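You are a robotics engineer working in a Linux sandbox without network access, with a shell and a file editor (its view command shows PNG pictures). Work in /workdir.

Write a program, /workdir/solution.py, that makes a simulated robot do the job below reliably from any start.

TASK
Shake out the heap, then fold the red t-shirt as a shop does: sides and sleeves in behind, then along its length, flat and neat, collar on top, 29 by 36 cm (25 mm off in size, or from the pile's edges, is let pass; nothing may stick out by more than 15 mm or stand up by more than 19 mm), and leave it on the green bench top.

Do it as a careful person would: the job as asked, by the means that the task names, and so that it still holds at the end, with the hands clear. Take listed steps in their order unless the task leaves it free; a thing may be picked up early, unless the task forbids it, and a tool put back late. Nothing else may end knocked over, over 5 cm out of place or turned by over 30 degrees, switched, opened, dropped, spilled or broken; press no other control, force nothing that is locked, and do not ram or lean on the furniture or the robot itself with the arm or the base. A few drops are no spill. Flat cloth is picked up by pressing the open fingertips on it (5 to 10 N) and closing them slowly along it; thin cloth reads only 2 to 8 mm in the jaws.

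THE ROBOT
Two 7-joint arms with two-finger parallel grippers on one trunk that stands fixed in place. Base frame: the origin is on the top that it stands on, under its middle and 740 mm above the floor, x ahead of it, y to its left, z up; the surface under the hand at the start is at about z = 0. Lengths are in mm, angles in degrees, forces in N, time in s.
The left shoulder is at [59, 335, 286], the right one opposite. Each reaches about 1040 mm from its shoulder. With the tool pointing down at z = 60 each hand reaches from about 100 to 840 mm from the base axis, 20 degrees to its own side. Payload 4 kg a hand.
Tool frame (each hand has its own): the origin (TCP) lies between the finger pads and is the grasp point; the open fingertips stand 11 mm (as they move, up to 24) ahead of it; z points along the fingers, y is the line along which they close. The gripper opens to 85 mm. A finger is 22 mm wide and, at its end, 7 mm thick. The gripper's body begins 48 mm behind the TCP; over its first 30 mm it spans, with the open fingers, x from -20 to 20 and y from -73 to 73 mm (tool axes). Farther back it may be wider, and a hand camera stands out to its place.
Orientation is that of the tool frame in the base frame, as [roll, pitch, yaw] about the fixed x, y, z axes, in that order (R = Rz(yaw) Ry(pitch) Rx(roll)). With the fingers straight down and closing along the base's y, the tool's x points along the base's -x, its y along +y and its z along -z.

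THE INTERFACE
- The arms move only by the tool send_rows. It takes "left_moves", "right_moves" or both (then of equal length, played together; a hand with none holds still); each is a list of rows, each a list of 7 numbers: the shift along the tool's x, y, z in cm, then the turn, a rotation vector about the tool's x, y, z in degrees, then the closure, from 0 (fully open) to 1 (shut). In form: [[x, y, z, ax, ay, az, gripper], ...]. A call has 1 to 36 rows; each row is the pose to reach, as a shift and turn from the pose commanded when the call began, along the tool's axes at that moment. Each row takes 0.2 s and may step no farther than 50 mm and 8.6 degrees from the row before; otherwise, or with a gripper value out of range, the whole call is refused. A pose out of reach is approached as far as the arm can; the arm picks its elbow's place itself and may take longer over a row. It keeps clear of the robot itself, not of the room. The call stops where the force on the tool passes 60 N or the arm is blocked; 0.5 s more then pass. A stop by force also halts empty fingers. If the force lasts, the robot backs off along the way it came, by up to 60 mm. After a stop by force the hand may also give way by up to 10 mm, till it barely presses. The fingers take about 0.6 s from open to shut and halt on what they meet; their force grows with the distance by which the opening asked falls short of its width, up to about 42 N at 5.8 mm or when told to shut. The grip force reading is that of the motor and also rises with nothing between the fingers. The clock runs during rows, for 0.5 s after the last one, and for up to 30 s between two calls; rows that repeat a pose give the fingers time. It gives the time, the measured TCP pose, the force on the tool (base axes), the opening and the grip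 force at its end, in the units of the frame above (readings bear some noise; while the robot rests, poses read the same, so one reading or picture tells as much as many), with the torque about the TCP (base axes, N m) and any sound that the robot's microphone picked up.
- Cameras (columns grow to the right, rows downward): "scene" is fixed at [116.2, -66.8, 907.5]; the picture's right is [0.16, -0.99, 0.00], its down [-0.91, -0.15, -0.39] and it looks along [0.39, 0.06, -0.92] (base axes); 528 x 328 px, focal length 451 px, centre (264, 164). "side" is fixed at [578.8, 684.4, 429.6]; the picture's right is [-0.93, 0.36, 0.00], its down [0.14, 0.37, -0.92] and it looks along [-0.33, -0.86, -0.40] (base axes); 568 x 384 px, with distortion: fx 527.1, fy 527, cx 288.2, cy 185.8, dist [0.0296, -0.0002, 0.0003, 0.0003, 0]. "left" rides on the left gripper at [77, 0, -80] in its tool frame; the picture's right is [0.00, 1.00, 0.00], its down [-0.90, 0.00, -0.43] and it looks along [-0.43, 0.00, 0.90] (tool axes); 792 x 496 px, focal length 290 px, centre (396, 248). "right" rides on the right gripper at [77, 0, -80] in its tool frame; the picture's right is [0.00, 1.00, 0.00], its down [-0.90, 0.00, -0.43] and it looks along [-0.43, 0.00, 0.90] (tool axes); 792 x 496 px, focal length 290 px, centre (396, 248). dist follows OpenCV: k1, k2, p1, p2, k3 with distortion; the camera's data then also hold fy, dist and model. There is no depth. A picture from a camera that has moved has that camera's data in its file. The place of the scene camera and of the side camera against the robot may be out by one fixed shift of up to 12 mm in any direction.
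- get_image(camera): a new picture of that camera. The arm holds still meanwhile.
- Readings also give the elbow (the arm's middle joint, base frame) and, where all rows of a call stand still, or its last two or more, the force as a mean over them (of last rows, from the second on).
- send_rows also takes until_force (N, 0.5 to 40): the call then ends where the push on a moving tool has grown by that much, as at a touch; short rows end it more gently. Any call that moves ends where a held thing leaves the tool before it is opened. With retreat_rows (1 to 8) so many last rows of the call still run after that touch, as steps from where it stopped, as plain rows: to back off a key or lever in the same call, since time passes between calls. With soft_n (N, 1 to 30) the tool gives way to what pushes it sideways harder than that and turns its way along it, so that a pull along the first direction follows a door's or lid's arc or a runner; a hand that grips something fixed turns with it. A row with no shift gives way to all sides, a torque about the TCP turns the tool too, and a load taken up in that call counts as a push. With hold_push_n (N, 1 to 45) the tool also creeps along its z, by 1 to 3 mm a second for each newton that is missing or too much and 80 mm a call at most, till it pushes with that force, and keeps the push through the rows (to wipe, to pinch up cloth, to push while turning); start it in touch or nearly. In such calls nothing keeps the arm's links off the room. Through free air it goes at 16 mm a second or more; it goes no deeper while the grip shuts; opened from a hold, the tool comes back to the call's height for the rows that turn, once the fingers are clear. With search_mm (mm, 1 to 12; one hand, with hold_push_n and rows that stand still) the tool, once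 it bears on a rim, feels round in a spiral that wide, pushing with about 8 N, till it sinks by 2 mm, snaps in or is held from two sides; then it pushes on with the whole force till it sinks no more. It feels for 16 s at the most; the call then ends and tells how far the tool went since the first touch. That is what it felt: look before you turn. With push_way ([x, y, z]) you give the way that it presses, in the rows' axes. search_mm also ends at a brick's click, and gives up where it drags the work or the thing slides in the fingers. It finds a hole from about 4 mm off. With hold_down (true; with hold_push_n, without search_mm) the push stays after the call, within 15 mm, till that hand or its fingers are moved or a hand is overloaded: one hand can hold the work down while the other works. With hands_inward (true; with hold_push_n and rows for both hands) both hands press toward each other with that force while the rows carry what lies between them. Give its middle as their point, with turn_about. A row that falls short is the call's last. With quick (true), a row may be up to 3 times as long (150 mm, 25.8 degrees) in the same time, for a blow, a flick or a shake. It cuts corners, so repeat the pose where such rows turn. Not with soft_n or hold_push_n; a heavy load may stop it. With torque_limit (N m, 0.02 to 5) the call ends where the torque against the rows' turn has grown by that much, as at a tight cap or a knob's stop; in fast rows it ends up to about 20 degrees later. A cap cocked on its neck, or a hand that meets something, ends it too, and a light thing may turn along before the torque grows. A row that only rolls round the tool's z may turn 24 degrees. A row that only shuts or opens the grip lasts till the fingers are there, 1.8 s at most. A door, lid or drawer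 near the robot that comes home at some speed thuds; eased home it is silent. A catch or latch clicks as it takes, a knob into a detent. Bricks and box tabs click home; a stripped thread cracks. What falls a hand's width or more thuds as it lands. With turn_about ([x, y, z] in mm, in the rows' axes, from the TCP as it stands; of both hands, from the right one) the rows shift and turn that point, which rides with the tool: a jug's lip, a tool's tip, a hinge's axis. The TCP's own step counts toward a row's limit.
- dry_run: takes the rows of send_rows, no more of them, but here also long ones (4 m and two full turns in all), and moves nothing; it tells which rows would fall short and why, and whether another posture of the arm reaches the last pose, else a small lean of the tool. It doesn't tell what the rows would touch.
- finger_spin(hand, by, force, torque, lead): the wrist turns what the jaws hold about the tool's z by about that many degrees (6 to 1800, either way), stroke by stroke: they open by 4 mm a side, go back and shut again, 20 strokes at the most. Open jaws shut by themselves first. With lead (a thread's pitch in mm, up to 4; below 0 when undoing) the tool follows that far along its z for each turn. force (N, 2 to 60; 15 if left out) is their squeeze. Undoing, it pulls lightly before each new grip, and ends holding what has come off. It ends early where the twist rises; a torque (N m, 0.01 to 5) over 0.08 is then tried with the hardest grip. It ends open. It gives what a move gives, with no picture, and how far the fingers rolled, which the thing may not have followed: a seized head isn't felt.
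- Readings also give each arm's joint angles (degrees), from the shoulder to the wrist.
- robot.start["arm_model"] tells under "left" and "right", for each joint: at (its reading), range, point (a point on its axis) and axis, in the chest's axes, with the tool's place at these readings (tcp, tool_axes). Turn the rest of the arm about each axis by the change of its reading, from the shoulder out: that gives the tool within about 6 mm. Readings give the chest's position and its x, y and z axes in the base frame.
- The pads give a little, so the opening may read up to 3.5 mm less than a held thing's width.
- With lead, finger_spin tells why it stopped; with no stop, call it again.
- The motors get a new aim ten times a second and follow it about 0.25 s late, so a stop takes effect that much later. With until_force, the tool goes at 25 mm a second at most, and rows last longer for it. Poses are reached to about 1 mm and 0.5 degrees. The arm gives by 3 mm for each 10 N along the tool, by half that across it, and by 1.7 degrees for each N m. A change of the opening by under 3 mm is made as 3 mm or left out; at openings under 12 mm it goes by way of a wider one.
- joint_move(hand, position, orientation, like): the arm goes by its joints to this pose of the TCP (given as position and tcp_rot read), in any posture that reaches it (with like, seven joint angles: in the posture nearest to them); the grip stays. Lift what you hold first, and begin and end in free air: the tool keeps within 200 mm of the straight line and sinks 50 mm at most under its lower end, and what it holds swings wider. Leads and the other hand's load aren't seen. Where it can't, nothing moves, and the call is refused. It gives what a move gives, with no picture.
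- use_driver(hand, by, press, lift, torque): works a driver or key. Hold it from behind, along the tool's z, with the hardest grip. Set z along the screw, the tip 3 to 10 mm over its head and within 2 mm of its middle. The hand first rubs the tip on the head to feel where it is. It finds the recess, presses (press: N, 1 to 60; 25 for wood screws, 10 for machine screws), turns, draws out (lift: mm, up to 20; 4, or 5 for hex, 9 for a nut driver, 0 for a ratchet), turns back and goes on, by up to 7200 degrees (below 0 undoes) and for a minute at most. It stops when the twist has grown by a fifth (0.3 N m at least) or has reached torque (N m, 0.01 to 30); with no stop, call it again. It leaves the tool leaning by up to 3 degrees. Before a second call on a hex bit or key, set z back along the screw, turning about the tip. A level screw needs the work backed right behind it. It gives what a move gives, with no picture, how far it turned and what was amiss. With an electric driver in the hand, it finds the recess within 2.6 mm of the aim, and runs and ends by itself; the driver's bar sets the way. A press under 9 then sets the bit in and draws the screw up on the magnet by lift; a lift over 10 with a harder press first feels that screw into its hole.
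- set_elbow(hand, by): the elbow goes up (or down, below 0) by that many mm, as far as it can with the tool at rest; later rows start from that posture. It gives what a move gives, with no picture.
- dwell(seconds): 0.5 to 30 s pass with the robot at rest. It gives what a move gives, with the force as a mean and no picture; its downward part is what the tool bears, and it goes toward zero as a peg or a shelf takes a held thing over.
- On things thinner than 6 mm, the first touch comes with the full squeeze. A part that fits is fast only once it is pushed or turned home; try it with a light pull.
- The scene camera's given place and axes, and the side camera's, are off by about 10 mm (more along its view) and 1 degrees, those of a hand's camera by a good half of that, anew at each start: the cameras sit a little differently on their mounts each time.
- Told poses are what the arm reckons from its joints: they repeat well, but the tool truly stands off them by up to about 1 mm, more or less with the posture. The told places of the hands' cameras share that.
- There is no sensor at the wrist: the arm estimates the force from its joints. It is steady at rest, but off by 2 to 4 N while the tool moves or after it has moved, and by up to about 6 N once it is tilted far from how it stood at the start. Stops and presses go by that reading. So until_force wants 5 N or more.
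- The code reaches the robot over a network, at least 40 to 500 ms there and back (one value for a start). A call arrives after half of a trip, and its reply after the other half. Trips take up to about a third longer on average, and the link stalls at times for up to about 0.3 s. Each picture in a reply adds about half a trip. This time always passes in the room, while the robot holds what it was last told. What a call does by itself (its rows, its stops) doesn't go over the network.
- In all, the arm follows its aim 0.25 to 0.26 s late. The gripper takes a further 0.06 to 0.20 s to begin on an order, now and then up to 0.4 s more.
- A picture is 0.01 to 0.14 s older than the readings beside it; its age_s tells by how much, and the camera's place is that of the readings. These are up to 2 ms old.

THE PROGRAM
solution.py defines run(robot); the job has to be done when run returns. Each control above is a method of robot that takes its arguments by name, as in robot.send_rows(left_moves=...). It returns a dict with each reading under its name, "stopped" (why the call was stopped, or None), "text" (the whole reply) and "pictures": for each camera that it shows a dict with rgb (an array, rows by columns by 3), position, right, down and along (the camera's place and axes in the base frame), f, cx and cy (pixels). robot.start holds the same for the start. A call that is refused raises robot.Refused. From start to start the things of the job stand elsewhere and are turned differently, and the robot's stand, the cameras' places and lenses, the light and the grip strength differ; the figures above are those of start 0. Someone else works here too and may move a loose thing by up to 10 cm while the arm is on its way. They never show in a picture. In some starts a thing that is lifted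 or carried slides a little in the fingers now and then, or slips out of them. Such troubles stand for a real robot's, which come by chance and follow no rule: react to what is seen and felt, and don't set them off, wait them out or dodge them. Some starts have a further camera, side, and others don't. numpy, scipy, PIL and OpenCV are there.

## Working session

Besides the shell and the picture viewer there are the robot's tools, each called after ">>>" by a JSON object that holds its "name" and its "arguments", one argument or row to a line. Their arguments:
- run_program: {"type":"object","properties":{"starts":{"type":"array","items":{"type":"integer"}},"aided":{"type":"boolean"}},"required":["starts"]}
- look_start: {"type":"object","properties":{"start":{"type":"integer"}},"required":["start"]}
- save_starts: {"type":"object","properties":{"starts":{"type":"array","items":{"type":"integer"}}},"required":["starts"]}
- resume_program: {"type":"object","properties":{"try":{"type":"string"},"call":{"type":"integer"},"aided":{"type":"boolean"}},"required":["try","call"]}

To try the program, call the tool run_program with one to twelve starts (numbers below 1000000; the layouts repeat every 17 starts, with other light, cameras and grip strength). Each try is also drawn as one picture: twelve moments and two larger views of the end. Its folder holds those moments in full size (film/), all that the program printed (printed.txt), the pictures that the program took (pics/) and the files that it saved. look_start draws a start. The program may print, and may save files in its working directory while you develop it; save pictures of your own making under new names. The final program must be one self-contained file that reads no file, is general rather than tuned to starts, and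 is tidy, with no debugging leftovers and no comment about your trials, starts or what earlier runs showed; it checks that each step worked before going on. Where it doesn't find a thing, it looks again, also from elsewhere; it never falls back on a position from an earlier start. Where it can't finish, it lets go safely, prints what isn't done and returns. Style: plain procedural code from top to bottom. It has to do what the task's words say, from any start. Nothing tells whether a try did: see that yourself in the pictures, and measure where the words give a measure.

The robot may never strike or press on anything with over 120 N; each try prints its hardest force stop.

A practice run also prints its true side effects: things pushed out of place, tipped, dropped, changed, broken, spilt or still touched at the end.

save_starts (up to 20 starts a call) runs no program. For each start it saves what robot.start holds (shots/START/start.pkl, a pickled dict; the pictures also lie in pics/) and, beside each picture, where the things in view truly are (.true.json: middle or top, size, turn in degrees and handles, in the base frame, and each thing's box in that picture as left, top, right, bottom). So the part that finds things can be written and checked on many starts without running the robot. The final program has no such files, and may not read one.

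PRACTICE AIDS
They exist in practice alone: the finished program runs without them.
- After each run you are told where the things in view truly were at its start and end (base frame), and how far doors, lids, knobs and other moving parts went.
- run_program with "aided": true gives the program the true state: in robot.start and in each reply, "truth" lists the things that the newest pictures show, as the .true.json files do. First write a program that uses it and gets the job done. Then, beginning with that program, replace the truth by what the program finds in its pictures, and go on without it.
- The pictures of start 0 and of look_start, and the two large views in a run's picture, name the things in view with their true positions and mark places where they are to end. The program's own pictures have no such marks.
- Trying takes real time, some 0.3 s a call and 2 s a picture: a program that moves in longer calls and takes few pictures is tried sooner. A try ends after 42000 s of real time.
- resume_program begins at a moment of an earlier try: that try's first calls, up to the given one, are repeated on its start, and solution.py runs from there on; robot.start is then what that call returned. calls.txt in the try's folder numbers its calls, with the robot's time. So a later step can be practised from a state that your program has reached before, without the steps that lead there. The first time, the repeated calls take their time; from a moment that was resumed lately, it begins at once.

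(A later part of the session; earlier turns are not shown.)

```bash
cd /workdir; cat src/c_shirt.py
```

```text
# ---------------------------------------------------------------- the shirt's shape
# Points of the shirt: sideways from its middle line, and down from the top of the collar.

LENGTH, WIDTH, PILE_LENGTH = 678.0, 290.0, 360.0
HALF_OUTLINE = np.array([(0, 17), (40, 12), (78, 0), (83, 20), (208, 62), (302, 124), (366, 186), (289, 290),
                         (242, 282), (247, LENGTH), (0, LENGTH)], float)
SHOULDER_GRIP, HEM_GRIP = np.array([153, 66.0]), np.array([166, LENGTH - 28])
HEM_CORNER, CUFF_CORNER, SLEEVE_ROOT = np.array([228, LENGTH - 20]), np.array([338, 188.0]), np.array([225, 112.0])
# Where those two grips put the first fold, how far the other sleeve and side reach from it, how far inside its edges
# the folded strip is taken, and how far from the hem the top of the last bend lies.
FIRST_FOLD, SLEEVE_DROP, BODY_DROP, INSET, BEND_TO_HEM = 135.0, 501.0, 382.0, 38.0, 295.0


def spaced(polygon, step):
    """Evenly spaced points round a polygon, and the outward normals there."""
    closed = np.vstack([polygon, polygon[:1]])
    run = np.r_[0, np.cumsum(np.linalg.norm(np.diff(closed, axis=0), axis=1))]
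    marks = np.arange(0, run[-1] - step / 2, step)
    points = np.c_[np.interp(marks, run, closed[:, 0]), np.interp(marks, run, closed[:, 1])]
    along = np.roll(points, -1, 0) - np.roll(points, 1, 0)
    outward = np.c_[along[:, 1], -along[:, 0]] * np.sign(cv2.contourArea(points.astype(np.float32), True))
    return points, outward / np.maximum(np.linalg.norm(outward, axis=1, keepdims=True), 1e-9)


OUTLINE, NORMALS = spaced(np.vstack([HALF_OUTLINE, HALF_OUTLINE[-2:0:-1] * [-1, 1]]), 5.0)
# The collar and the sleeves tell more about how the shirt lies than its straight sides do.
TELLING = np.where(OUTLINE[:, 1] < 330, 1.3, 0.7)


def peaks_of(merit, count):
    """The best few local peaks of a merit that runs round in a ring."""
    round_it = np.max([np.roll(merit, k) for k in range(-7, 8)], axis=0)
    peaks = np.nonzero(merit == round_it)[0]
    return peaks[np.argsort(-merit[peaks])[:count]]


def placed(fit, points):
    """Points of the shirt in the base frame; a fit is the angle of its sideways axis and its collar's place."""
    return np.asarray(points) @ axes_of(fit[0]) + fit[1:]


def depth_in(frame, points):
    return (np.asarray(points) - frame["origin"]) @ frame["axes"][0]


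def rough_fits(mask, frame):
    """The few places where the shirt's outline agrees best with the mask's, away from where it was let go."""
    step, size = 8, 170
    b, a = np.meshgrid(*[step * (np.arange(size) - size // 2)] * 2, indexing="ij")
    middle = frame["origin"] + 150 * frame["axes"][0]
    gap = CELL * (cv2.distanceTransform(1 - mask, cv2.DIST_L2, 5) - cv2.distanceTransform(mask, cv2.DIST_L2, 5))
    gap = gap[cell_of(middle + np.dstack([b, a]) @ frame["axes"])]
    astray = np.clip((gap - 22) / 35, 0, 1) * np.where(b + 150 < frame["extent"] - 30, 0.8, 0.1)
    field = (np.exp(-(gap / 13) ** 2) - astray) * np.clip((b + 150 - 45) / 40, 0, 1)
    centre, found = np.array([0, LENGTH / 2]), []
    for angle in range(0, 360, 3):
        stamp = np.zeros((121, 121), np.float32)
        np.add.at(stamp, tuple(np.round((OUTLINE - centre) @ axes_of(angle) / step + 60).astype(int).T), TELLING)
        score = cv2.filter2D(field.astype(np.float32), -1, stamp, borderType=cv2.BORDER_CONSTANT)
        k = np.unravel_index(score.argmax(), score.shape)
        turn = frame["angle"] + angle
        found.append((score[k], np.r_[turn, middle + [b[k], a[k]] @ frame["axes"] - centre @ axes_of(turn)]))
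    return [found[k][1] for k in peaks_of(np.array([f[0] for f in found]), 3)]


def matches(fit, edge, gate):
    """For each point of the shirt's outline, the nearest point of the seen edge, and whether that is a match."""
    points, normals = placed(fit, OUTLINE), NORMALS @ axes_of(fit[0])
    _, nearest = cKDTree(np.c_[edge[0], 25 * edge[1]]).query(np.c_[points, 25 * normals])
    good = (np.linalg.norm(edge[0][nearest] - points, axis=1) < gate) & ((edge[1][nearest] * normals).sum(1) > 0.7)
    return edge[0][nearest], good


def fine_fit(fit, edge, focus=None):
    """Pull a fit onto the seen edge, all over or mainly round one point of the shirt."""
    weight = np.ones(len(OUTLINE))
    if focus is not None:
        weight = np.exp(-(np.linalg.norm(OUTLINE - focus, axis=1) / 130) ** 2) + 0.004
    for gate in (36, 30, 24, 20, 16, 16) if focus is None else (70, 55, 40, 30, 22, 16, 16):
        seen, good = matches(fit, edge, gate)
        points, normals = placed(fit, OUTLINE), NORMALS @ axes_of(fit[0])
        error, arm = ((seen - points) * normals).sum(1), points - fit[1:]
        slopes = np.c_[np.radians(arm[:, 0] * normals[:, 1] - arm[:, 1] * normals[:, 0]), normals]
        trust = (weight * good / (1 + (error / (gate / 3)) ** 2))[:, None] * slopes
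        fit = fit + np.linalg.solve(trust.T @ slopes + np.diag([1, 0.02, 0.02]), trust.T @ error)
    return fit


def read_shirt(mask, frame):
    """Make out the part of the shirt that lies flat beyond the edge at which it was let go."""
    points, normals = spaced(outline_of(mask), 6.0)
    normals = normals + np.roll(normals, 1, 0) + np.roll(normals, -1, 0)
    normals /= np.maximum(np.linalg.norm(normals, axis=1, keepdims=True), 1e-9)
    depth = depth_in(frame, points)
    loose = (depth > 130) | (depth > 30) & (normals @ frame["axes"][0] > -0.6)
    if loose.sum() < 50:
        return None
    edge = points[loose], normals[loose]
    found = []
    for fit in rough_fits(mask, frame):
        fit = fine_fit(fit, edge)
        good, out = matches(fit, edge, 18)[1], depth_in(frame, placed(fit, OUTLINE))
        due = (out > 60) & (good | (out < frame["extent"] - 30))
        merit = 5 * TELLING @ (due * (1.4 * good - 0.4))
        found.append((merit, dict(fit=fit, edge=edge, near=points[~loose], due=due, share=good[due].mean())))
    log("fit", [(round(m), round(f["share"], 2), I(f["fit"])) for m, f in found])  #DEV
    merit, shirt = max(found, key=lambda f: f[0])
    return shirt if merit > 480 else None


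def locate(shirt, point):
    """A point of the shirt in the base frame by the outline round it, and how well that outline is matched."""
    fit = fine_fit(shirt["fit"], shirt["edge"], point)
    round_it = (np.linalg.norm(OUTLINE - point, axis=1) < 125) & shirt["due"]
    return placed(fit, point), (matches(fit, shirt["edge"], 10)[1] & round_it).sum() / max(round_it.sum(), 25)


def neckline(shirt, pictures):
    """Above zero if the dark band of the low front neckline shows, below if not; None if that part isn't seen."""
    if locate(shirt, np.array([0, 20.0]))[1] < 0.4:
        return None
    fit = fine_fit(shirt["fit"], shirt["edge"], np.array([0, 20.0]))
    grid = placed(fit, np.stack(np.meshgrid(np.arange(-100, 101), np.arange(0, 141)), -1)).astype(np.float32)
    across = np.linspace(-62, 62, 60)
    band = np.c_[100 + across, 91 - across ** 2 / 79]
    normals = np.c_[across, np.full(len(across), 39.5)] / np.hypot(across, 39.5)[:, None]
    contrasts = []
    for picture in pictures:
        if sample(picture, picture["free"].astype(np.float32), grid, 3.0)[30:120, 30:170].mean() > 0.95:
            red = np.log(np.asarray(picture["rgb"], np.float32)[..., 0] + 8)
            patch = cv2.GaussianBlur(sample(picture, red, grid, 3.0), (0, 0), 2.5)
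            for shift in itertools.product(range(-15, 16, 3), repeat=2):
                inner, middle, outer = [patch[tuple(np.round(band + shift + step * normals).astype(int).T[::-1])]
                                        for step in (-19, 0, 21)]
                contrasts.append(np.median((np.minimum(inner, outer) - middle).reshape(3, -1), axis=1).min())
    log("neck", round(float(max(contrasts)), 3) if contrasts else None)  #DEV
    return max(contrasts) - 0.02 if contrasts else None


def corners_of(mask):
    """Spots just inside the mask's outline, the way inward from each, and how well a corner stands out there."""
    points = spaced(outline_of(mask), 6.0)[0]
    blurred = [cv2.GaussianBlur(mask.astype(np.float32), (0, 0), s / CELL) for s in (16, 36)]
    sharpness = 1 - (blurred[0] + blurred[1])[cell_of(points)]
    inward = np.stack([slope[cell_of(points)] for slope in np.gradient(blurred[0])], 1)
    inward /= np.maximum(np.linalg.norm(inward, axis=1, keepdims=True), 1e-9)
    spots = points + 22 * inward
    return spots, heading(inward.T), sharpness - np.maximum(45 - W["room"][cell_of(spots)], 0) / 60


# ---------------------------------------------------------------- where to lay it

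HANG_HEIGHT = 590.0
# How far apart the hands may be when they hold two far corners.
DIAGONALS = (790, 700)


def spread(origins, angle, points):
    """Points (ahead, across) laid out from each of several origins."""
    return origins[:, None] + np.asarray(points, float) @ axes_of(angle)


def room_at(origins, angle, points):
    return W["room"][cell_of(spread(origins, angle, points))]


def reach_to(origins, angle, points, side):
    return np.linalg.norm(spread(origins, angle, points) - W["shoulder"][HANDS[(1 - side) // 2]], axis=-1)


def wall_gaps(origins, angle, points):
    back, left = np.moveaxis(spread(origins, angle, points) @ W["bench"]["axes"].T, -1, 0)
    return np.minimum(W["bench"]["wall"] - back, left - W["bench"]["right"] - 40)


def excess(values):
    return np.maximum(values, 0).max(1)


def folding_cost(origins, angle, collar):
    """How little room there is to fold the shirt, with the middle of its first fold at each origin."""
    body = [(BODY_DROP, collar * a) for a in range(-320, 260, 48)] + [(230, collar * 360), (135, collar * 350)]
    room = room_at(origins, angle, body + [(b, -collar * 320) for b in range(0, 383, 48)])
    cost = 3 * excess(8 - room) + 0.15 * excess(60 - room)
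    cost += 0.5 * excess(85 - wall_gaps(origins, angle, [(BODY_DROP - 20, -collar * 300)]))
    cost += excess(50 - wall_gaps(origins, angle, [(WIDTH - INSET, collar * 320), (WIDTH - INSET, -collar * 350)]))
    room = room_at(origins, angle, [(INSET, collar * a) for a in range(-350, 311, 20)])
    cost += 2 * excess(55 - room) + 0.3 * excess(110 - room)
    cost += 0.3 * excess(175 - reach_to(origins, angle, [(INSET, -collar * a) for a in range(-310, 351, 60)], -collar))
    cost += excess(reach_to(origins, angle, [(WIDTH - INSET, -collar * 350)], collar) - 1000)
    cost += excess(reach_to(origins, angle, [(INSET, collar * 310)], -collar) - 800)
    pile = spread(origins, angle, [(b, -collar * a) for b in (-12, WIDTH + 12) for a in (-10, 385)])
    return cost + 3 * excess(pile @ W["bench"]["axes"][1] - W["bench"]["left"])


def likely_frames(collar, span):
    """Lines along which hands this far apart could lay the shirt down, the most promising ones first: by a folded
    side, with the collar to the left (1) or right (-1), or by two far corners (0)."""
    origins = np.array(list(itertools.product(range(40, 420, 5), range(-400, 480, 12))), float)
    origins, depths, found = origins[W["room"][cell_of(origins)] > 0], np.arange(250, 591, 5), []

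    def run_of(free):
        return depths[np.maximum(np.cumprod(free, axis=1).sum(1) - 1, 0)]

    for angle in W["bench"]["angle"] + np.arange(-60, 61, 3):
        cost, limits = np.full(len(origins), 0.6 * abs(angle) ** 0.7 + 10 * max(abs(angle) - 50, 0)), {}
        deepest = np.min([run_of(room_at(origins, angle, [(b, across) for b in depths]) > 5)
                          for across in ((collar * 200, collar * 90) if collar else (-150, 0, 150))], axis=0)
        for side in (1, -1):
            line, end = [(b, side * span / 2) for b in depths], [(10, side * span / 2)]
            limits[side] = np.minimum(run_of((wall_gaps(origins, angle, line) > 28)
                                             & (reach_to(origins, angle, line, side) < 880)), deepest + 30)
            near = reach_to(origins, angle, end, side)
            cost += 2 * excess(130 - near) + 0.3 * excess(200 - near) + excess(near - 700)
            arm = np.linspace(spread(origins, angle, end)[:, 0], W["shoulder"][HANDS[(1 - side) // 2]], 12, axis=1)
            cost += 0.7 * excess(np.linspace(130, 100, 12) - np.linalg.norm(arm, axis=-1))
            cost += excess(150 - reach_to(origins, angle, end, -side))
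            cost += excess(40 - room_at(origins, angle, end)) + 0.2 * excess(90 - room_at(origins, angle, end))
        limits = {side: np.minimum(limits[side], limits[-side] + (40 if side == -collar else 160)) for side in (1, -1)}
        edge = room_at(origins, angle, [(0, a) for a in np.linspace(-span / 2 - 20, span / 2 + 20, 41)])
        inside = room_at(origins, angle, [(b, a * (span - b) / 14) for b in range(40, 241, 50) for a in range(-7, 8)])
        cost += 3 * excess(3 - edge) + 0.2 * excess(30 - edge) + 1000 * (inside < 0).any(1)
        depth = (limits[1] + limits[-1]) / 2 + 0.3 * collar * (limits[1] - limits[-1])
        if collar:
            cost += 0.15 * (590 - depth) + 25 * (depth < SLEEVE_DROP + 25) + 0.6 * np.maximum(440 - depth, 0)
            cost += 2 * np.maximum(405 - depth, 0) + 2 * np.maximum(BODY_DROP + 10 - limits[-collar], 0)
            cost += folding_cost(origins, angle, collar)
        else:
            cost += 0.05 * (590 - depth) + 0.7 * np.maximum(490 - depth, 0) + 0.03 * np.abs(origins[:, 1])
            sides = room_at(origins, angle, [(b, side * (span - b) / 2) for b in (0, 150, 300) for side in (1, -1)])
            cost += excess(20 - sides) + 0.2 * excess(90 - sides)
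        for k in np.argsort(cost)[:40]:
            far = max(limits[1][k], limits[-1][k])
            drag = np.clip((far - 410) / 3, 10, 60)
            found.append(dict(cost=cost[k], origin=origins[k], angle=angle, axes=axes_of(angle), span=span, drag=drag,
                              limits={hand: limits[SIDE[hand]][k] for hand in HANDS}, extent=min(depth[k], far - drag),
                              hang=min(2 * far - drag - HANG_HEIGHT, far - 100)))
    frames = []
    for frame in sorted(found, key=lambda frame: frame["cost"]):
        if all(np.linalg.norm(frame["origin"] - f["origin"]) + 5 * abs(frame["angle"] - f["angle"]) > 45 for f in frames):
            frames.append(frame)
    return frames[:6]


def suited(frame, span):
    """The frame, moved along its line so that hands this far apart, not as planned, have room at its near end."""
    shifts = np.linspace(-0.5, 0.5, 11) * (frame["span"] - span)
    origins = frame["origin"] + np.outer(shifts, frame["axes"][1])
    room = room_at(origins, frame["angle"], [(10, span / 2), (10, -span / 2)])
    return dict(frame, origin=origins[(excess(100 - room) + 0.1 * np.abs(shifts)).argmin()])


def spot_in(frame, ahead, across, height):
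    return at(frame["origin"] + np.array([ahead, across]) @ frame["axes"], height)


def plan_lane(holder):
    """A free line across the bench, along which this hand can draw the shirt out for the other one to take its end."""
    origins = np.array(list(itertools.product(range(200, 620, 20), range(-400, 480, 20))), float)
    side, found = SIDE[holder], []
    line = np.array([(0, side * a) for a in range(-315, 421, 105)])
    for angle in W["bench"]["angle"] * np.array([0, 0.25, 0.5, 0.75, 1]):
        room = room_at(origins, angle, line)
        cost = np.maximum(190 - room, 0).mean(1) + excess(50 - room) + 0.05 * np.abs(origins[:, 1])
        cost += 2 * excess(110 - wall_gaps(origins, angle, line))
        cost += 0.5 * excess(np.abs(reach_to(origins, angle, line[1:], side) - 500) - 150)
        cost += 0.5 * excess(np.abs(reach_to(origins, angle, line[:4], -side) - 480) - 150)
        found.append((cost.min(), dict(origin=origins[cost.argmin()], angle=angle, axes=axes_of(angle))))
    log("lane", [(round(c), I(f["origin"])) for c, f in found])  #DEV
    return min(found, key=lambda f: f[0])[1]
```

```bash
cd /workdir; cat dev/cloth.py; cat dev/fl.py; ls dev; cat dev/m2.sh dev/sum.sh
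```

```text
import numpy as np,cv2
from scipy.spatial import Delaunay
from jit import *
f4=lambda a:np.ascontiguousarray(np.c_[a,np.zeros(len(a))],np.float32)
@jit
def boxes(x:V,v:V,el:I,k:int,n:int,lo:V,hi:V,vm:float,dt:float,pad:float):
    for e in range(n):
        a=1e9;b=-1e9
        for j in range(k):
            i=el[e*k+j];p=x[i];q=p+(v[i]-vm)*dt
            a=min(a,min(p,q));b=max(b,max(p,q))
        lo[e]=a-pad;hi[e]=b+pad
@jit
def sweep(lo:V,hi:V,kl:F,kh:F,ids:I,n:int,ne:int,nt:int,el:I,rest:V,out:I,cap:int):
    m=0
    for a in range(n):
        la=lo[a];ha=hi[a];top=kh[a];ia=ids[a]
        for b in range(a+1,n):
            if kl[b]>top:break
            if anylt(min(ha-lo[b],hi[b]-la),0.0):continue
            ib=ids[b];p=ia;q=ib
            if ne>0:
                i0=el[p*2];i1=el[p*2+1];j0=el[q*2];j1=el[q*2+1]
                if i0==j0 or i0==j1 or i1==j0 or i1==j1:continue
                i2=j0;i3=j1
            else:
                if p<nt:p=ib;q=ia
                if p<nt or q>=nt:continue
                i0=p-nt;i1=el[q*3];i2=el[q*3+1];i3=el[q*3+2]
                if i0==i1 or i0==i2 or i0==i3:continue
            if m<cap:
                out[m*4]=i0;out[m*4+1]=i1;out[m*4+2]=i2;out[m*4+3]=i3;m+=1
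    return m
@jit
def narrow(x:V,v:V,gh:I,c:I,n:int,ee:int,ci:I,cw:V,cn:V,m:int,cap:int,h:float,dt:float):
    for k in range(n):
        i0=c[k*4];i1=c[k*4+1];i2=c[k*4+2];i3=c[k*4+3]
        if ee>0:
            d1=x[i1]-x[i0];d2=x[i3]-x[i2];r=x[i0]-x[i2]
            a=dot(d1,d1);e=dot(d2,d2);b=dot(d1,d2);f=dot(d2,r);g=dot(d1,r);den=a*e-b*b+1.0
            s=(b*f-g*e)/den
            if s<-0.05 or s>1.05:continue
            t=(a*f-b*g)/den
            if t<-0.05 or t>1.05:continue
            s=min(max(s,0.0),1.0);t=min(max((b*s+f)/e,0.0),1.0);s=min(max((b*t-g)/a,0.0),1.0)
            w0=1.0-s;w1=s;w2=t-1.0;w3=-t;nn=r+d1*s-d2*t
        else:
            d1=x[i2]-x[i1];d2=x[i3]-x[i1];r=x[i0]-x[i1]
            a=dot(d1,d1);e=dot(d2,d2);b=dot(d1,d2);f=dot(d2,r);g=dot(d1,r);den=a*e-b*b+0.001
            s=(g*e-b*f)/den;t=(a*f-b*g)/den
            if min(min(s,t),1.0-s-t)<-0.25:continue
            if s<0.0:s=0.0;t=min(max(f/e,0.0),1.0)
            elif t<0.0:t=0.0;s=min(max(g/a,0.0),1.0)
            elif s+t>1.0:t=min(max((f-g-b+a)/(a+e-b-b),0.0),1.0);s=1.0-t
            w0=1.0;w1=s+t-1.0;w2=-s;w3=-t;nn=r-d1*s-d2*t
        dd=sqrt(dot(nn,nn)+1e-9);nn=nn/dd
        vr=dot(nn,v[i0]*w0+v[i1]*w1+v[i2]*w2+v[i3]*w3)
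        if dd+min(vr,0.0)*dt*1.5>h+1.5:continue
        if m<cap:
            ci[m*4]=i0;ci[m*4+1]=i1;ci[m*4+2]=i2;ci[m*4+3]=i3
            cw[m*4]=w0;cw[m*4+1]=w1;cw[m*4+2]=w2;cw[m*4+3]=w3;cn[m]=nn;m+=1
    return m
@jit
def untangle(x:V,lo:V,hi:V,kl:F,kh:F,ids:I,n:int,nt:int,T:I,ed:I,eo:I,gh:I,G:V):
    m=0
    for a in range(n):
        la=lo[a];ha=hi[a];top=kh[a];ia=ids[a]
        for b in range(a+1,n):
            if kl[b]>top:break
            if anylt(min(ha-lo[b],hi[b]-la),0.0):continue
            p=ia;q=ids[b]
            if p<nt:p=q;q=ia
            if p<nt or q>=nt:continue
            p-=nt;i0=ed[p*2];i1=ed[p*2+1];j0=T[q*3];j1=T[q*3+1];j2=T[q*3+2]
            if i0==j0 or i0==j1 or i0==j2 or i1==j0 or i1==j1 or i1==j2:continue
            d1=x[j1]-x[j0];d2=x[j2]-x[j0];nn=cross(d1,d2);r=x[i0]-x[j0];E=x[i1]-x[i0];en=dot(E,nn)
            t=-dot(r,nn)/(en+1e-9)
            if t<0.0 or t>1.0:continue
            r=r+E*t;k=dot(nn,nn)+1e-9;s=dot(cross(r,d2),nn)/k;u=dot(cross(d1,r),nn)/k
            if min(min(s,u),1.0-s-u)<0.0:continue
            m+=1;gh[i0]=4;gh[i1]=4;gh[j0]=4;gh[j1]=4;gh[j2]=4;g=0.0
            for j in range(2):
                if eo[p*2+j]>=0:
                    o=x[eo[p*2+j]]-x[i0];M=cross(E,o);R=cross(nn,M);R=R/sqrt(dot(R,R)+1e-9)
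                    if dot(cross(E,R),M)<0.0:R=-R
                    g+=R-nn*dot(E,R)/(en+1e-9)
            g=g/sqrt(dot(g,g)+1.0)
            G[i0]+=g*(1.0-t);G[i1]+=g*t;G[j0]-=g*(1.0-s-u);G[j1]-=g*s;G[j2]-=g*u
    return m
@jit
def sub(x:V,v:V,xp:V,w:V,nr:V,n:int,ed:I,el:F,ne:int,be:I,bw:V,nb:int,ci:I,cw:V,cn:V,nc:int,pl:V,pd:F,npl:int,sp:V,sv:V,sr:F,si:I,ns:int,steps:int,dt:float,h:float,muc:float,mut:float,comp:float,drag:float,damp:float):
    for it in range(steps):
        for i in range(n):
            u=v[i];xp[i]=x[i]
            if w[i]>0.0:
                un=dot(u,nr[i])
                u=u*(1.0-damp*dt)+vec(0,0,-9810)*dt-nr[i]*un*min((abs(un)+300.0)*drag*dt,0.5)
            x[i]=x[i]+u*dt
        for k in range(nb):
            i0=be[k*4];i1=be[k*4+1];i2=be[k*4+2];i3=be[k*4+3]
            b=bw[k*2];w0=lane(b,0);w1=lane(b,1);w2=lane(b,2);w3=lane(b,3)
            d=(x[i0]*w0+x[i1]*w1+x[i2]*w2+x[i3]*w3)*bw[k*2+1]
            d=d+(d-(xp[i0]*w0+xp[i1]*w1+xp[i2]*w2+xp[i3]*w3)*bw[k*2+1])*20.0
            x[i0]-=d*w0*w[i0];x[i1]-=d*w1*w[i1];x[i2]-=d*w2*w[i2];x[i3]-=d*w3*w[i3]
        for k in range(ne):
            i0=ed[k*2];i1=ed[k*2+1];d=x[i1]-x[i0];w0=w[i0];w1=w[i1]
            e=1.0-el[k]*rsqrt(dot(d,d)+1e-6)
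            d=d*(max(e,0.0)+min(e,0.0)*comp)/(w0+w1+1e-6)
            x[i0]+=d*w0;x[i1]-=d*w1
        for k in range(nc):
            i0=ci[k*4];i1=ci[k*4+1];i2=ci[k*4+2];i3=ci[k*4+3]
            w0=cw[k*4];w1=cw[k*4+1];w2=cw[k*4+2];w3=cw[k*4+3];nn=cn[k]
            r=x[i0]*w0+x[i1]*w1+x[i2]*w2+x[i3]*w3;e=h-dot(r,nn)
            if e>0.0:
                d=r-(xp[i0]*w0+xp[i1]*w1+xp[i2]*w2+xp[i3]*w3);un=dot(d,nn)
                e=min(e,max(max(-un,0.0)+0.05,e-h*0.4))
                d=d-nn*un
                d=(nn*e-d*min(1.0,muc*e*rsqrt(dot(d,d)+1e-12)))/(w0*w0*w[i0]+w1*w1*w[i1]+w2*w2*w[i2]+w3*w3*w[i3]+0.05)
                x[i0]+=d*w0*w[i0];x[i1]+=d*w1*w[i1];x[i2]+=d*w2*w[i2];x[i3]+=d*w3*w[i3]
        for k in range(ns):
            i=si[k*2];j=si[k*2+1];d=x[i]-sp[j]-sv[j]*dt*tofloat(it);e=sqrt(dot(d,d)+1e-6)
            if e<sr[j]:x[i]+=d*min(sr[j]-e,1.0)/e*w[i]
        for i in range(n):
            p=x[i]
            if w[i]>0.0:
                for k in range(npl):
                    nn=pl[k];e=pd[k]-dot(p,nn)
                    if e>0.0:
                        d=p-xp[i];d=d-nn*dot(d,nn)
                        p=p+nn*e-d*min(1.0,mut*e*rsqrt(dot(d,d)+1e-12))
                x[i]=p
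            v[i]=(p-xp[i])/dt
@jit
def near(x:V,n:int,sp:V,sr:F,m:int,out:I,cap:int,pad:float):
    c=0
    for j in range(m):
        p=sp[j];r=sr[j]+pad;r=r*r
        for i in range(n):
            d=x[i]-p
            if dot(d,d)<r and c<cap:out[c*2]=i;out[c*2+1]=j;c+=1
    return c
@jit
def normals(x:V,n:int,t:I,nt:int,nr:V):
    for i in range(n):nr[i]=0.0
    for k in range(nt):
        a=t[k*3];b=t[k*3+1];c=t[k*3+2];d=cross(x[b]-x[a],x[c]-x[a]);nr[a]+=d;nr[b]+=d;nr[c]+=d
    for i in range(n):nr[i]=nr[i]/sqrt(dot(nr[i],nr[i])+1.0)
@jit
def raster(p:V,col:V,t:I,nt:int,img:V,zb:F,W:int,H:int):
    for k in range(nt):
        a=p[t[k*3]];b=p[t[k*3+1]];c=p[t[k*3+2]]
        lo=min(a,min(b,c));hi=max(a,max(b,c))
        if lane(lo,2)<=0.0:continue
        lo=max(lo+0.999,0.0);ar=lane(cross(b-a,c-a),2)
        if abs(ar)<1e-6:continue
        x0=toint(min(lane(lo,0),9999.0));x1=toint(max(min(lane(hi,0)+1.0,tofloat(W)),0.0));y0=toint(min(lane(lo,1),9999.0));y1=toint(max(min(lane(hi,1)+1.0,tofloat(H)),0.0))
        for y in range(y0,y1):
            for x in range(x0,x1):
                q=vec(1,0,0)*tofloat(x)+vec(0,1,0)*tofloat(y)
                u=lane(cross(b-q,c-q),2)/ar;s=lane(cross(c-q,a-q),2)/ar;r=1.0-u-s
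                if min(u,min(s,r))<-1e-4:continue
                z=lane(a*u+b*s+c*r,2);o=y*W+x
                if z>zb[o]:zb[o]=z;img[o]=col[t[k*3]]*u+col[t[k*3+1]]*s+col[t[k*3+2]]*r
ICM=3.
LEN=678
SHAPE=dict(hem=247,pit=(242,LEN-282),cuff_lo=(289,LEN-290),cuff_hi=(366,LEN-186),mid=(302,LEN-124),sho=(208,LEN-62),base=(85,LEN-20),neck=(77,LEN),front=65,back=17)
def mesh(S=SHAPE,res=24):
    half=[(S['hem'],0),S['pit'],S['cuff_lo'],S['cuff_hi'],S['mid'],S['sho'],S['base'],S['neck']];joined=[1,1,0,1,1,1,1]
    pts={};P=[];T=[];side=[]
    for face,dep in((1,S['front']),(-1,S['back'])):
        b=[];sh=[]
        for i in range(7):
            a,c=np.array(half[i],float),np.array(half[i+1],float);n=max(1,round(np.linalg.norm(c-a)/res))
            for k in range(n):b.append(a+(c-a)*k/n);sh.append(bool(joined[i]) or k==0)
        b.append(np.array(half[7],float));sh.append(True)
        n=max(3,round(np.pi*(S['neck'][0]+dep)/2/res))
        nk=[np.array([S['neck'][0]*np.cos(t),S['neck'][1]-dep*np.sin(t)]) for t in np.linspace(0,np.pi,n+1)[1:-1]]
        n=round(2*S['hem']/res);hm=[np.array([t,0.]) for t in np.linspace(-S['hem'],S['hem'],n+1)[1:-1]]
        B=np.array(b+nk+[q*[-1,1] for q in b[::-1]]+hm);sh=sh+[False]*len(nk)+sh[::-1]+[False]*len(hm)
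        poly=B.astype(np.float32).reshape(-1,1,2)
        G=[(x+(j%2)*res/2+face*res/4,y) for j,y in enumerate(np.arange(res*.85,800,res*.866)) for x in np.arange(-20,20)*res]
        G=[g for g in G if cv2.pointPolygonTest(poly,(float(g[0]),float(g[1])),True)>res*.55]
        Q=np.vstack([B,G]);sh+=[False]*len(G);ids=[]
        for q,s in zip(Q,sh):
            k=(round(q[0],1),round(q[1],1),0 if s else face)
            if k not in pts:pts[k]=len(P);P.append([q[0],q[1],k[2]])
            ids.append(pts[k])
        for t in Delaunay(Q).simplices:
            c=Q[t].mean(0);u,v=Q[t[1]]-Q[t[0]],Q[t[2]]-Q[t[0]];ar=u[0]*v[1]-u[1]*v[0]
            if abs(ar)>10 and cv2.pointPolygonTest(poly,(float(c[0]),float(c[1])),False)>0:
                T.append([ids[i] for i in (t if ar>0 else t[::-1])]);side.append(face)
    return np.array(P,float),np.array(T,np.int32),np.array(side)
class Cloth:
    def __init__(s,S=SHAPE,bend=0.0035,h=2.6,muc=.4,mut=.6,comp=.15,drag=.0015,damp=.6,res=24):
        s.S=S;s.P,s.T,s.side=mesh(S,res);P=s.P;s.n=n=len(P);s.par=(h,muc,mut,comp,drag,damp);s.h=h
        E={}
        for k,t in enumerate(s.T):
            for i in range(3):E.setdefault(tuple(sorted((t[i],t[(i+1)%3]))),[]).append((t[(i+2)%3],s.side[k]))
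        rng=np.random.default_rng(0);keys=list(E);rng.shuffle(keys)
        s.ed=np.array(keys,np.int32);s.el=np.linalg.norm(P[s.ed[:,0],:2]-P[s.ed[:,1],:2],axis=1).astype(np.float32)
        be=[];bw=[];s.eo=np.array([([a for a,g in E[tuple(k)]]+[-1])[:2] for k in keys],np.int32);s.gh=np.zeros(n,np.int32);s.k=0;s.nx=0
        for k in keys:
            for f in(1,-1):
                o=[a for a,g in E[tuple(k)] if g==f]
                if len(o)==2:
                    i=[*k,*o];w=np.linalg.svd(np.c_[P[i,:2]-P[i,:2].mean(0),np.ones(4)].T)[2][-1];be.append(i);bw+=[w,[bend]*4]
        s.be=np.array(be,np.int32);s.bw=np.array(bw,np.float32)
        s.x=f4(P*[1,1,h*.6]+[0,0,5]);s.v=s.x*0;s.xp=s.x*0;s.nr=s.x*0;s.w=np.ones((n,4),np.float32)
        s.rest=f4(P*[1,1,40]);s.pl=f4(np.array([[0,0,1.]]));s.pd=np.array([h/2],np.float32)
        s.cap=120000;s.ce=np.zeros(s.cap*4,np.int32);s.cv=s.ce.copy();s.ci=s.ce.copy();s.cw=np.zeros((s.cap*4,4),np.float32);s.cn=np.zeros((s.cap,4),np.float32);s.si=np.zeros(20000,np.int32)
        s.vi=np.arange(n,dtype=np.int32);at=lambda x,y:int(np.linalg.norm(P[:,:2]-[x,y],axis=1).argmin())
        s.corners=[at(-S['hem'],0),at(S['hem'],0),at(*S['cuff_lo']),at(-S['cuff_lo'][0],S['cuff_lo'][1])];s.neck=at(0,S['neck'][1]-S['back'])
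    def box(s,el,k,vm):
        n=el.size//k;lo=np.zeros((n,4),np.float32);hi=lo.copy();boxes(s.x,s.v,el,k,n,lo,hi,vm,.024,s.h/2+1.2);return lo,hi
    def step(s,pin=None,goal=None,sp=None,sv=None,sr=None):
        "20 ms"
        vm=s.v.mean(0);ax=int(s.x.std(0).argmax());s.w[:]=1
        if pin is not None and len(pin):s.w[pin]=0;s.v[pin,:3]=(goal-s.x[pin,:3])/.02
        def sw(lo,hi,ne,nt,el,out):
            o=np.argsort(lo[:,ax]).astype(np.int32);lo=lo[o];hi=hi[o]
            return sweep(lo,hi,lo[:,ax].copy(),hi[:,ax].copy(),o,len(o),ne,nt,el,s.rest,out,s.cap)
        e=s.box(s.ed,2,vm);ne=sw(*e,1,0,s.ed,s.ce);a,b=s.box(s.T,3,vm),s.box(s.vi,1,vm);s.k+=1
        if s.nx or s.k%5==0:
            lo,hi=np.vstack([a[0],e[0]])+np.float32(s.h/2+1.1),np.vstack([a[1],e[1]])-np.float32(s.h/2+1.1);o=np.argsort(lo[:,ax]).astype(np.int32);lo=lo[o];hi=hi[o];G=s.x*0;s.gh=np.maximum(s.gh-2,0)
            s.nx=untangle(s.x,lo,hi,lo[:,ax].copy(),hi[:,ax].copy(),o,len(o),len(s.T),s.T,s.ed,s.eo,s.gh,G)
            if s.nx:G/=np.maximum(1,np.linalg.norm(G,axis=1))[:,None];s.x+=G*s.w*np.float32(ICM)
            else:s.gh[:]=0
        nv=sw(np.vstack([a[0],b[0]]),np.vstack([a[1],b[1]]),0,len(s.T),s.T,s.cv)
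        normals(s.x,s.n,s.T,len(s.T),s.nr)
        if sp is None:sp=sv=f4(np.zeros((1,3)));sr=np.zeros(1,np.float32)
        ns=near(s.x,s.n,sp,sr,len(sr),s.si,10000,25.)
        for k in range(4):
            m=narrow(s.x,s.v,s.gh,s.cv,nv,0,s.ci,s.cw,s.cn,0,s.cap,s.h,.005);m=narrow(s.x,s.v,s.gh,s.ce,ne,1,s.ci,s.cw,s.cn,m,s.cap,s.h,.005)
            sub(s.x,s.v,s.xp,s.w,s.nr,s.n,s.ed,s.el,len(s.el),s.be,s.bw,len(s.be),s.ci,s.cw,s.cn,m,s.pl,s.pd,len(s.pd),sp+sv*np.float32(k*.005),sv,sr,s.si,ns,5,.001,*s.par)
        s.stat=(ne,nv,m,s.nx)
def draw(cam,X,col,T,img=None,zb=None,size=(400,400)):
    if img is None:img=np.zeros((size[1],size[0],4),np.float32)+np.float32([70,110,70,0]);zb=np.zeros(img.shape[:2],np.float32)
    d=X-cam['position'];z=d@cam['along'];iz=np.where(z>15,1/np.maximum(z,15),-1)
    raster(f4(np.c_[cam['cx']+cam['f']*(d@cam['right'])*iz,cam['cy']+cam['f']*(d@cam['down'])*iz,iz]),f4(col),np.ascontiguousarray(T,np.int32),len(T),img,zb,img.shape[1],img.shape[0])
    return img,zb
def soup(c,tint=False):
    X=c.x[c.T.ravel(),:3].astype(float);n=np.cross(X[1::3]-X[::3],X[2::3]-X[::3]);n/=np.linalg.norm(n,axis=1)[:,None]+1e-9
    sh=.5+.5*np.abs(n@[.3,.25,.92]);base=np.where((c.side[:,None]<0)&tint,[200,120,50],[175,62,52])
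    return X,np.repeat(base*sh[:,None],3,0),np.arange(len(X)).reshape(-1,3)
def texture():
    t=np.ones((2,800,800),np.float32);X,D=np.meshgrid(np.arange(800)-400.,np.arange(800.))
    t*=1+.04*np.sin(X*2*np.pi/9)
    for k,(arcs) in enumerate((((77,0,65),(85,20,68)),((77,0,17),(85,20,17)))):
        m=np.zeros((800,800),np.uint8)
        for w,top,dep in arcs:
            a=np.linspace(0,np.pi,60);cv2.polylines(m,[np.int32(np.c_[400+w*np.cos(a),top+dep*np.sin(a)+1])],False,255,3)
        t[k]*=1-.25*cv2.GaussianBlur(m,(0,0),1)/255
    return t
TEX=texture()
def draw_cloth(c,cam,img,zb,tint):
    X=c.x[c.T.ravel(),:3].astype(float);normals(c.x,c.n,c.T,len(c.T),c.nr);n=np.cross(X[1::3]-X[::3],X[2::3]-X[::3]);n/=np.linalg.norm(n,axis=1)[:,None]+1e-9
    sh=np.repeat((.5+.5*np.abs(n@[.3,.25,.92]))*c.side,3);P=c.P[c.T.ravel()];z0=zb.copy();uv=np.zeros_like(img)
    draw(cam,X,np.c_[P[:,0]+400,LEN-P[:,1],sh],np.arange(len(X)).reshape(-1,3),uv,zb);m=zb>z0;q=uv[m];back=(q[:,2]<0)
    img[m,:3]=np.where((back&tint)[:,None],[200,120,50],[185,68,57])*(np.abs(q[:,2])*TEX[back.astype(int),q[:,1].astype(int).clip(0,799),q[:,0].astype(int).clip(0,799)])[:,None]
if __name__=='__main__':
    import time,sys
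    rows=[]
    for bend in(.002,.005,.012):
        c=Cloth(bend=bend);print(c.n,len(c.T));t0=time.time();ims=[]
        def shot(top):
            m=c.x[:,:3].mean(0)
            cam=dict(position=np.array([m[0],m[1],3000]),right=np.array([1,0,0]),down=np.array([0,-1,0]),along=np.array([0,0,-1])) if top else dict(position=np.array([m[0],m[1]-3000,450]),right=np.array([1,0,0]),down=np.array([0,0,-1]),along=np.array([0,1,0]))
            ims.append(draw({**cam,'f':900,'cx':130,'cy':150},*soup(c,True),size=(260,300))[0][:,:,2::-1])
        def go(i,p,T):
            a=c.x[i,:3].copy();n=int(T/.02)
            for k in range(n):c.step(np.array(i),a+(p-a.mean(0))*(k+1)/n)
        shot(1);i=np.argsort(np.linalg.norm(c.P[:,:2]-[60,300],axis=1))[:3]
        go(i,[60,300,600],2.5);go(i,[60,300,600],1);shot(0);print(c.stat);go(i,[60,300,100],2.5)
        for k in range(50):c.step()
        shot(1);print('heap',np.ptp(c.x,axis=0),c.stat,np.abs(c.v).max())
        i=[c.corners[0]];go(i,[0,300,950],3.5);go(i,[0,300,950],1.5);shot(0);print('hang',c.x[c.corners,2],c.stat)
        go(i,[800,300,20],4);shot(1);print((time.time()-t0)/16);rows.append(np.hstack(ims))
    cv2.imwrite('/workdir/v/a.png',np.vstack(rows).astype(np.uint8))
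"""cloth-only fold lab. frame: x = depth from folded edge (0..290), y along the strip: collar tip at y=0, hem at y=-678"""
import sys,os;sys.path.insert(0,'/workdir/dev')
import numpy as np,cv2,copy,cloth as CL
from cloth import f4,draw
from scipy.spatial.transform import Rotation as Rot
class Lab:
    def __init__(s,**k):
        s.c=c=CL.Cloth(**k);P=c.P;s.u=P[:,0];s.d=678-P[:,1];s.g=[];s.ims=[]
        t=P[:,0]+145;h=c.h*.55;r=7+P[:,2]*h;th=np.clip((11-t)/22,0,1)*np.pi;b=np.maximum(np.abs(t)-11,0)
        c.x=f4(np.c_[9+b-r*np.sin(th),-s.d,7+h+c.h/2-r*np.cos(th)]);s.wait(.8)
    def wait(s,T):s.go([g['p'] for g in s.g],T=T)
    def pick(s,pts,way,jaws=42,r=13):
        "pinch all layers; leading finger stays. pts = middle of the open jaws"
        s.g=[];way=np.r_[way,0.];al=np.cross([0,0,1],way)
        for p in pts:
            p=np.r_[p,0.];d=s.c.x[:,:3]-p;a,b=d@way,d@al;i=np.nonzero((np.abs(a)<jaws/2+3)&(np.abs(b)<r))[0]
            s.g.append(dict(i=i,p=p+way*jaws/2,R=Rot.identity(),l=d[i]-way*jaws/2,l1=np.outer(a[i]*.2,way)+np.outer(b[i],al)+np.outer(d[i,2]*.6+np.maximum(jaws/2+3-np.abs(a[i]),0)*.85,[0,0,1])))
        l0=[g['l'] for g in s.g]
        for k in range(1,26):
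            for g,l in zip(s.g,l0):g['l']=l+(g['l1']-l)*k/25
            s.step()
    def step(s):
        if s.g:s.c.step(np.concatenate([g['i'] for g in s.g]),np.vstack([g['p']+g['R'].apply(g['l']) for g in s.g]))
        else:s.c.step()
    def go(s,ps,speed=200,T=None,rot=None):
        a=[g['p'].copy() for g in s.g];ps=[np.array(p,float) for p in ps];R0=[g['R'].as_rotvec() for g in s.g]
        n=max(1,int((T or max(np.linalg.norm(p-q) for p,q in zip(ps,a))/speed)/.02))
        for k in range(1,n+1):
            for g,p,q,r0 in zip(s.g,ps,a,R0):
                g['p']=q+(p-q)*k/n
                if rot is not None:g['R']=Rot.from_rotvec(r0+(np.radians(rot)-r0)*k/n)
            s.step()
    def by(s,d,**k):s.go([g['p']+d for g in s.g],**k)
    def drop(s,T=.8):s.g=[];s.wait(T)
    def view(s,kind='top',mid=None,label='',sz=300,f=1.):
        c=s.c;m=np.r_[(c.x[:,:2].max(0)+c.x[:,:2].min(0))/2,0] if mid is None else np.array(mid,float)
        if kind in('top','h'):cam=dict(position=m+[0,0,3000],right=np.array([0,-1,0]),down=np.array([-1,0,0]),along=np.array([0,0,-1]))
        elif kind=='bot':cam=dict(position=m+[0,0,-3000],right=np.array([0,-1,0]),down=np.array([1,0,0]),along=np.array([0,0,1]))
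        else:
            al={'hem':np.array([0,.92,-.39]),'side':np.array([.97,0,-.24]),'col':np.array([0,-.92,-.39])}[kind];r=np.cross(al,[0,0,1]);r/=np.linalg.norm(r);cam=dict(position=m+[0,0,100]-3000*al,right=r,down=np.cross(al,r),along=al)
        cam.update(f=3000*sz/480*f,cx=sz/2,cy=sz/2);img=np.zeros((sz,sz,4),np.float32)+np.float32([70,110,70,0]);zb=np.zeros((sz,sz),np.float32)
        if kind=='h':
            col=cv2.applyColorMap(np.uint8(np.clip(c.x[:,2]*255/50,0,255))[None],cv2.COLORMAP_TURBO)[0,:,::-1];draw(cam,c.x[:,:3].astype(float),col.astype(float),c.T,img,zb)
        else:
            CL.draw_cloth(c,cam,img,zb,True);z=1/np.maximum(zb,1e-4);e=np.abs(cv2.Laplacian(z,-1))>3;img[e]*=.55
        im=np.ascontiguousarray(img[...,:3].clip(0,255).astype(np.uint8));cv2.putText(im,label,(2,12),0,.42,(255,255,255));s.ims.append(im)
    def heights(s):
        c=s.c;img=np.zeros((400,400,4),np.float32);zb=np.zeros((400,400),np.float32);m=c.x[:,:2].mean(0)
        CL.raster(f4(np.c_[(c.x[:,:2]-m)/2+200,c.x[:,2]+1]),c.x,c.T,len(c.T),img,zb,400,400);return zb[zb>0]-1
    def stat(s):
        h=s.heights();x=s.c.x;sl=(np.abs(s.u)>250);bd=np.abs(s.u)<150
        out=max(x[bd,0].min()-x[~bd,0].min(),x[~bd,0].max()-x[bd,0].max())
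        return f'top {h.max():.0f} med {np.median(h):.0f} up {h.max()-np.median(h):.0f} p98 {np.percentile(h,98)-np.median(h):.0f} sz {np.ptp(x[:,1]):.0f}x{np.ptp(x[:,0]):.0f} out {out:.0f}'
    def at(s,u,d):return s.c.x[np.argsort(np.hypot(s.u-u,s.d-d))[:2],:3].mean(0)
    def mat(s,u,d):
        i=np.argmin(np.hypot(s.u-u,s.d-d));return s.c.x[i,:2]+[u-s.u[i],s.d[i]-d]
    def arc(s,way,radii,path,rest,speed=200,turn=0):
        way=np.r_[way,0.];p0=[g['p'].copy() for g in s.g];ax=np.cross([0,0,1],way)
        for a,b in path:s.go([p+way*a*r+[0,0,max(b*r,rest)] for p,r in zip(p0,radii)],speed,rot=ax*turn*a/2)
    def f2(s,pt=(338,188),path=((1,.75),(2,0)),turn=170):
        pts=[s.mat(*pt),s.mat(228,658)];s.pick(pts,[-1,0]);s.arc([-1,0],[g['p'][0]-290 for g in s.g],path,9,turn=turn);s.drop()
def sheet(rows,f='/workdir/v/a.png'):
    n=max(map(len,rows));cv2.imwrite(f,np.vstack([np.hstack(r+[r[0]*0]*(n-len(r))) for r in rows])[:,:,::-1])
def pmap(fn,args):
    import multiprocessing as mp
    with mp.Pool(2) as p:return p.map(fn,args,1)
an1.py
base0.py
cloth.py
devlog.py
e2.py
e3.py
ed.py
fl.py
heaps
hm.py
jit.py
kin.py
kmock.py
m0.py
m2.sh
mock.py
mont.py
motion.py
or.py
pl.py
probe.py
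rect.py
src_wave2
src_wave3
src_wave4
sum.sh
sv.py
t1.py
t10.py
t11.py
t12.py
t13.py
t14.py
t15.py
t16.py
t2.py
t3.py
t4.py
t5.py
t6.py
t7.py
t8.py
t9.py
wave1.py
wave2.py
wave2_solution.py
x1.py
x2.py
x3.py
x4.py
x5.py
x6.py
x7.py
#!/bin/bash
# m2.sh "layout seed" ... : run mocks two at a time, print short logs
cd /workdir; ./build.sh
printf '%s\n' "$@" | xargs -P2 -I{} sh -c 'set -- {}; OMP_NUM_THREADS=1 OPENBLAS_NUM_THREADS=1 python3 dev/mock.py dev_solution.py $1 $2 > loc/o_$1_$2.txt 2>&1'
for a in "$@"; do set -- $a; echo "######## $a"; grep -E '^(frame|joint_move|=====|TROUBLE|chord|fit|edge|side|strip|pile|front|hem slid|risk [0-9][0-9])' loc/$1_$2/log.txt | grep -v ^neck | cut -c1-${W:-150} | head -${N:-32}; grep -v holds loc/o_$1_$2.txt; done
#!/bin/bash
# sum.sh dir... : short log of a mock or remote run
for d in "$@"; do echo "######## $d"; grep -E '^(frame|joint_move|=====|TROUBLE|chord|fit|edge|side|strip|pile|front|hem slid|risk [0-9][0-9])' $d/log.txt | sed -E "s/np.float64//g; s/'//g" | cut -c1-${W:-130} | head -${N:-60}; f=loc/o_$(basename $d).txt; [ -f $f ] && grep -v holds $f; done
```

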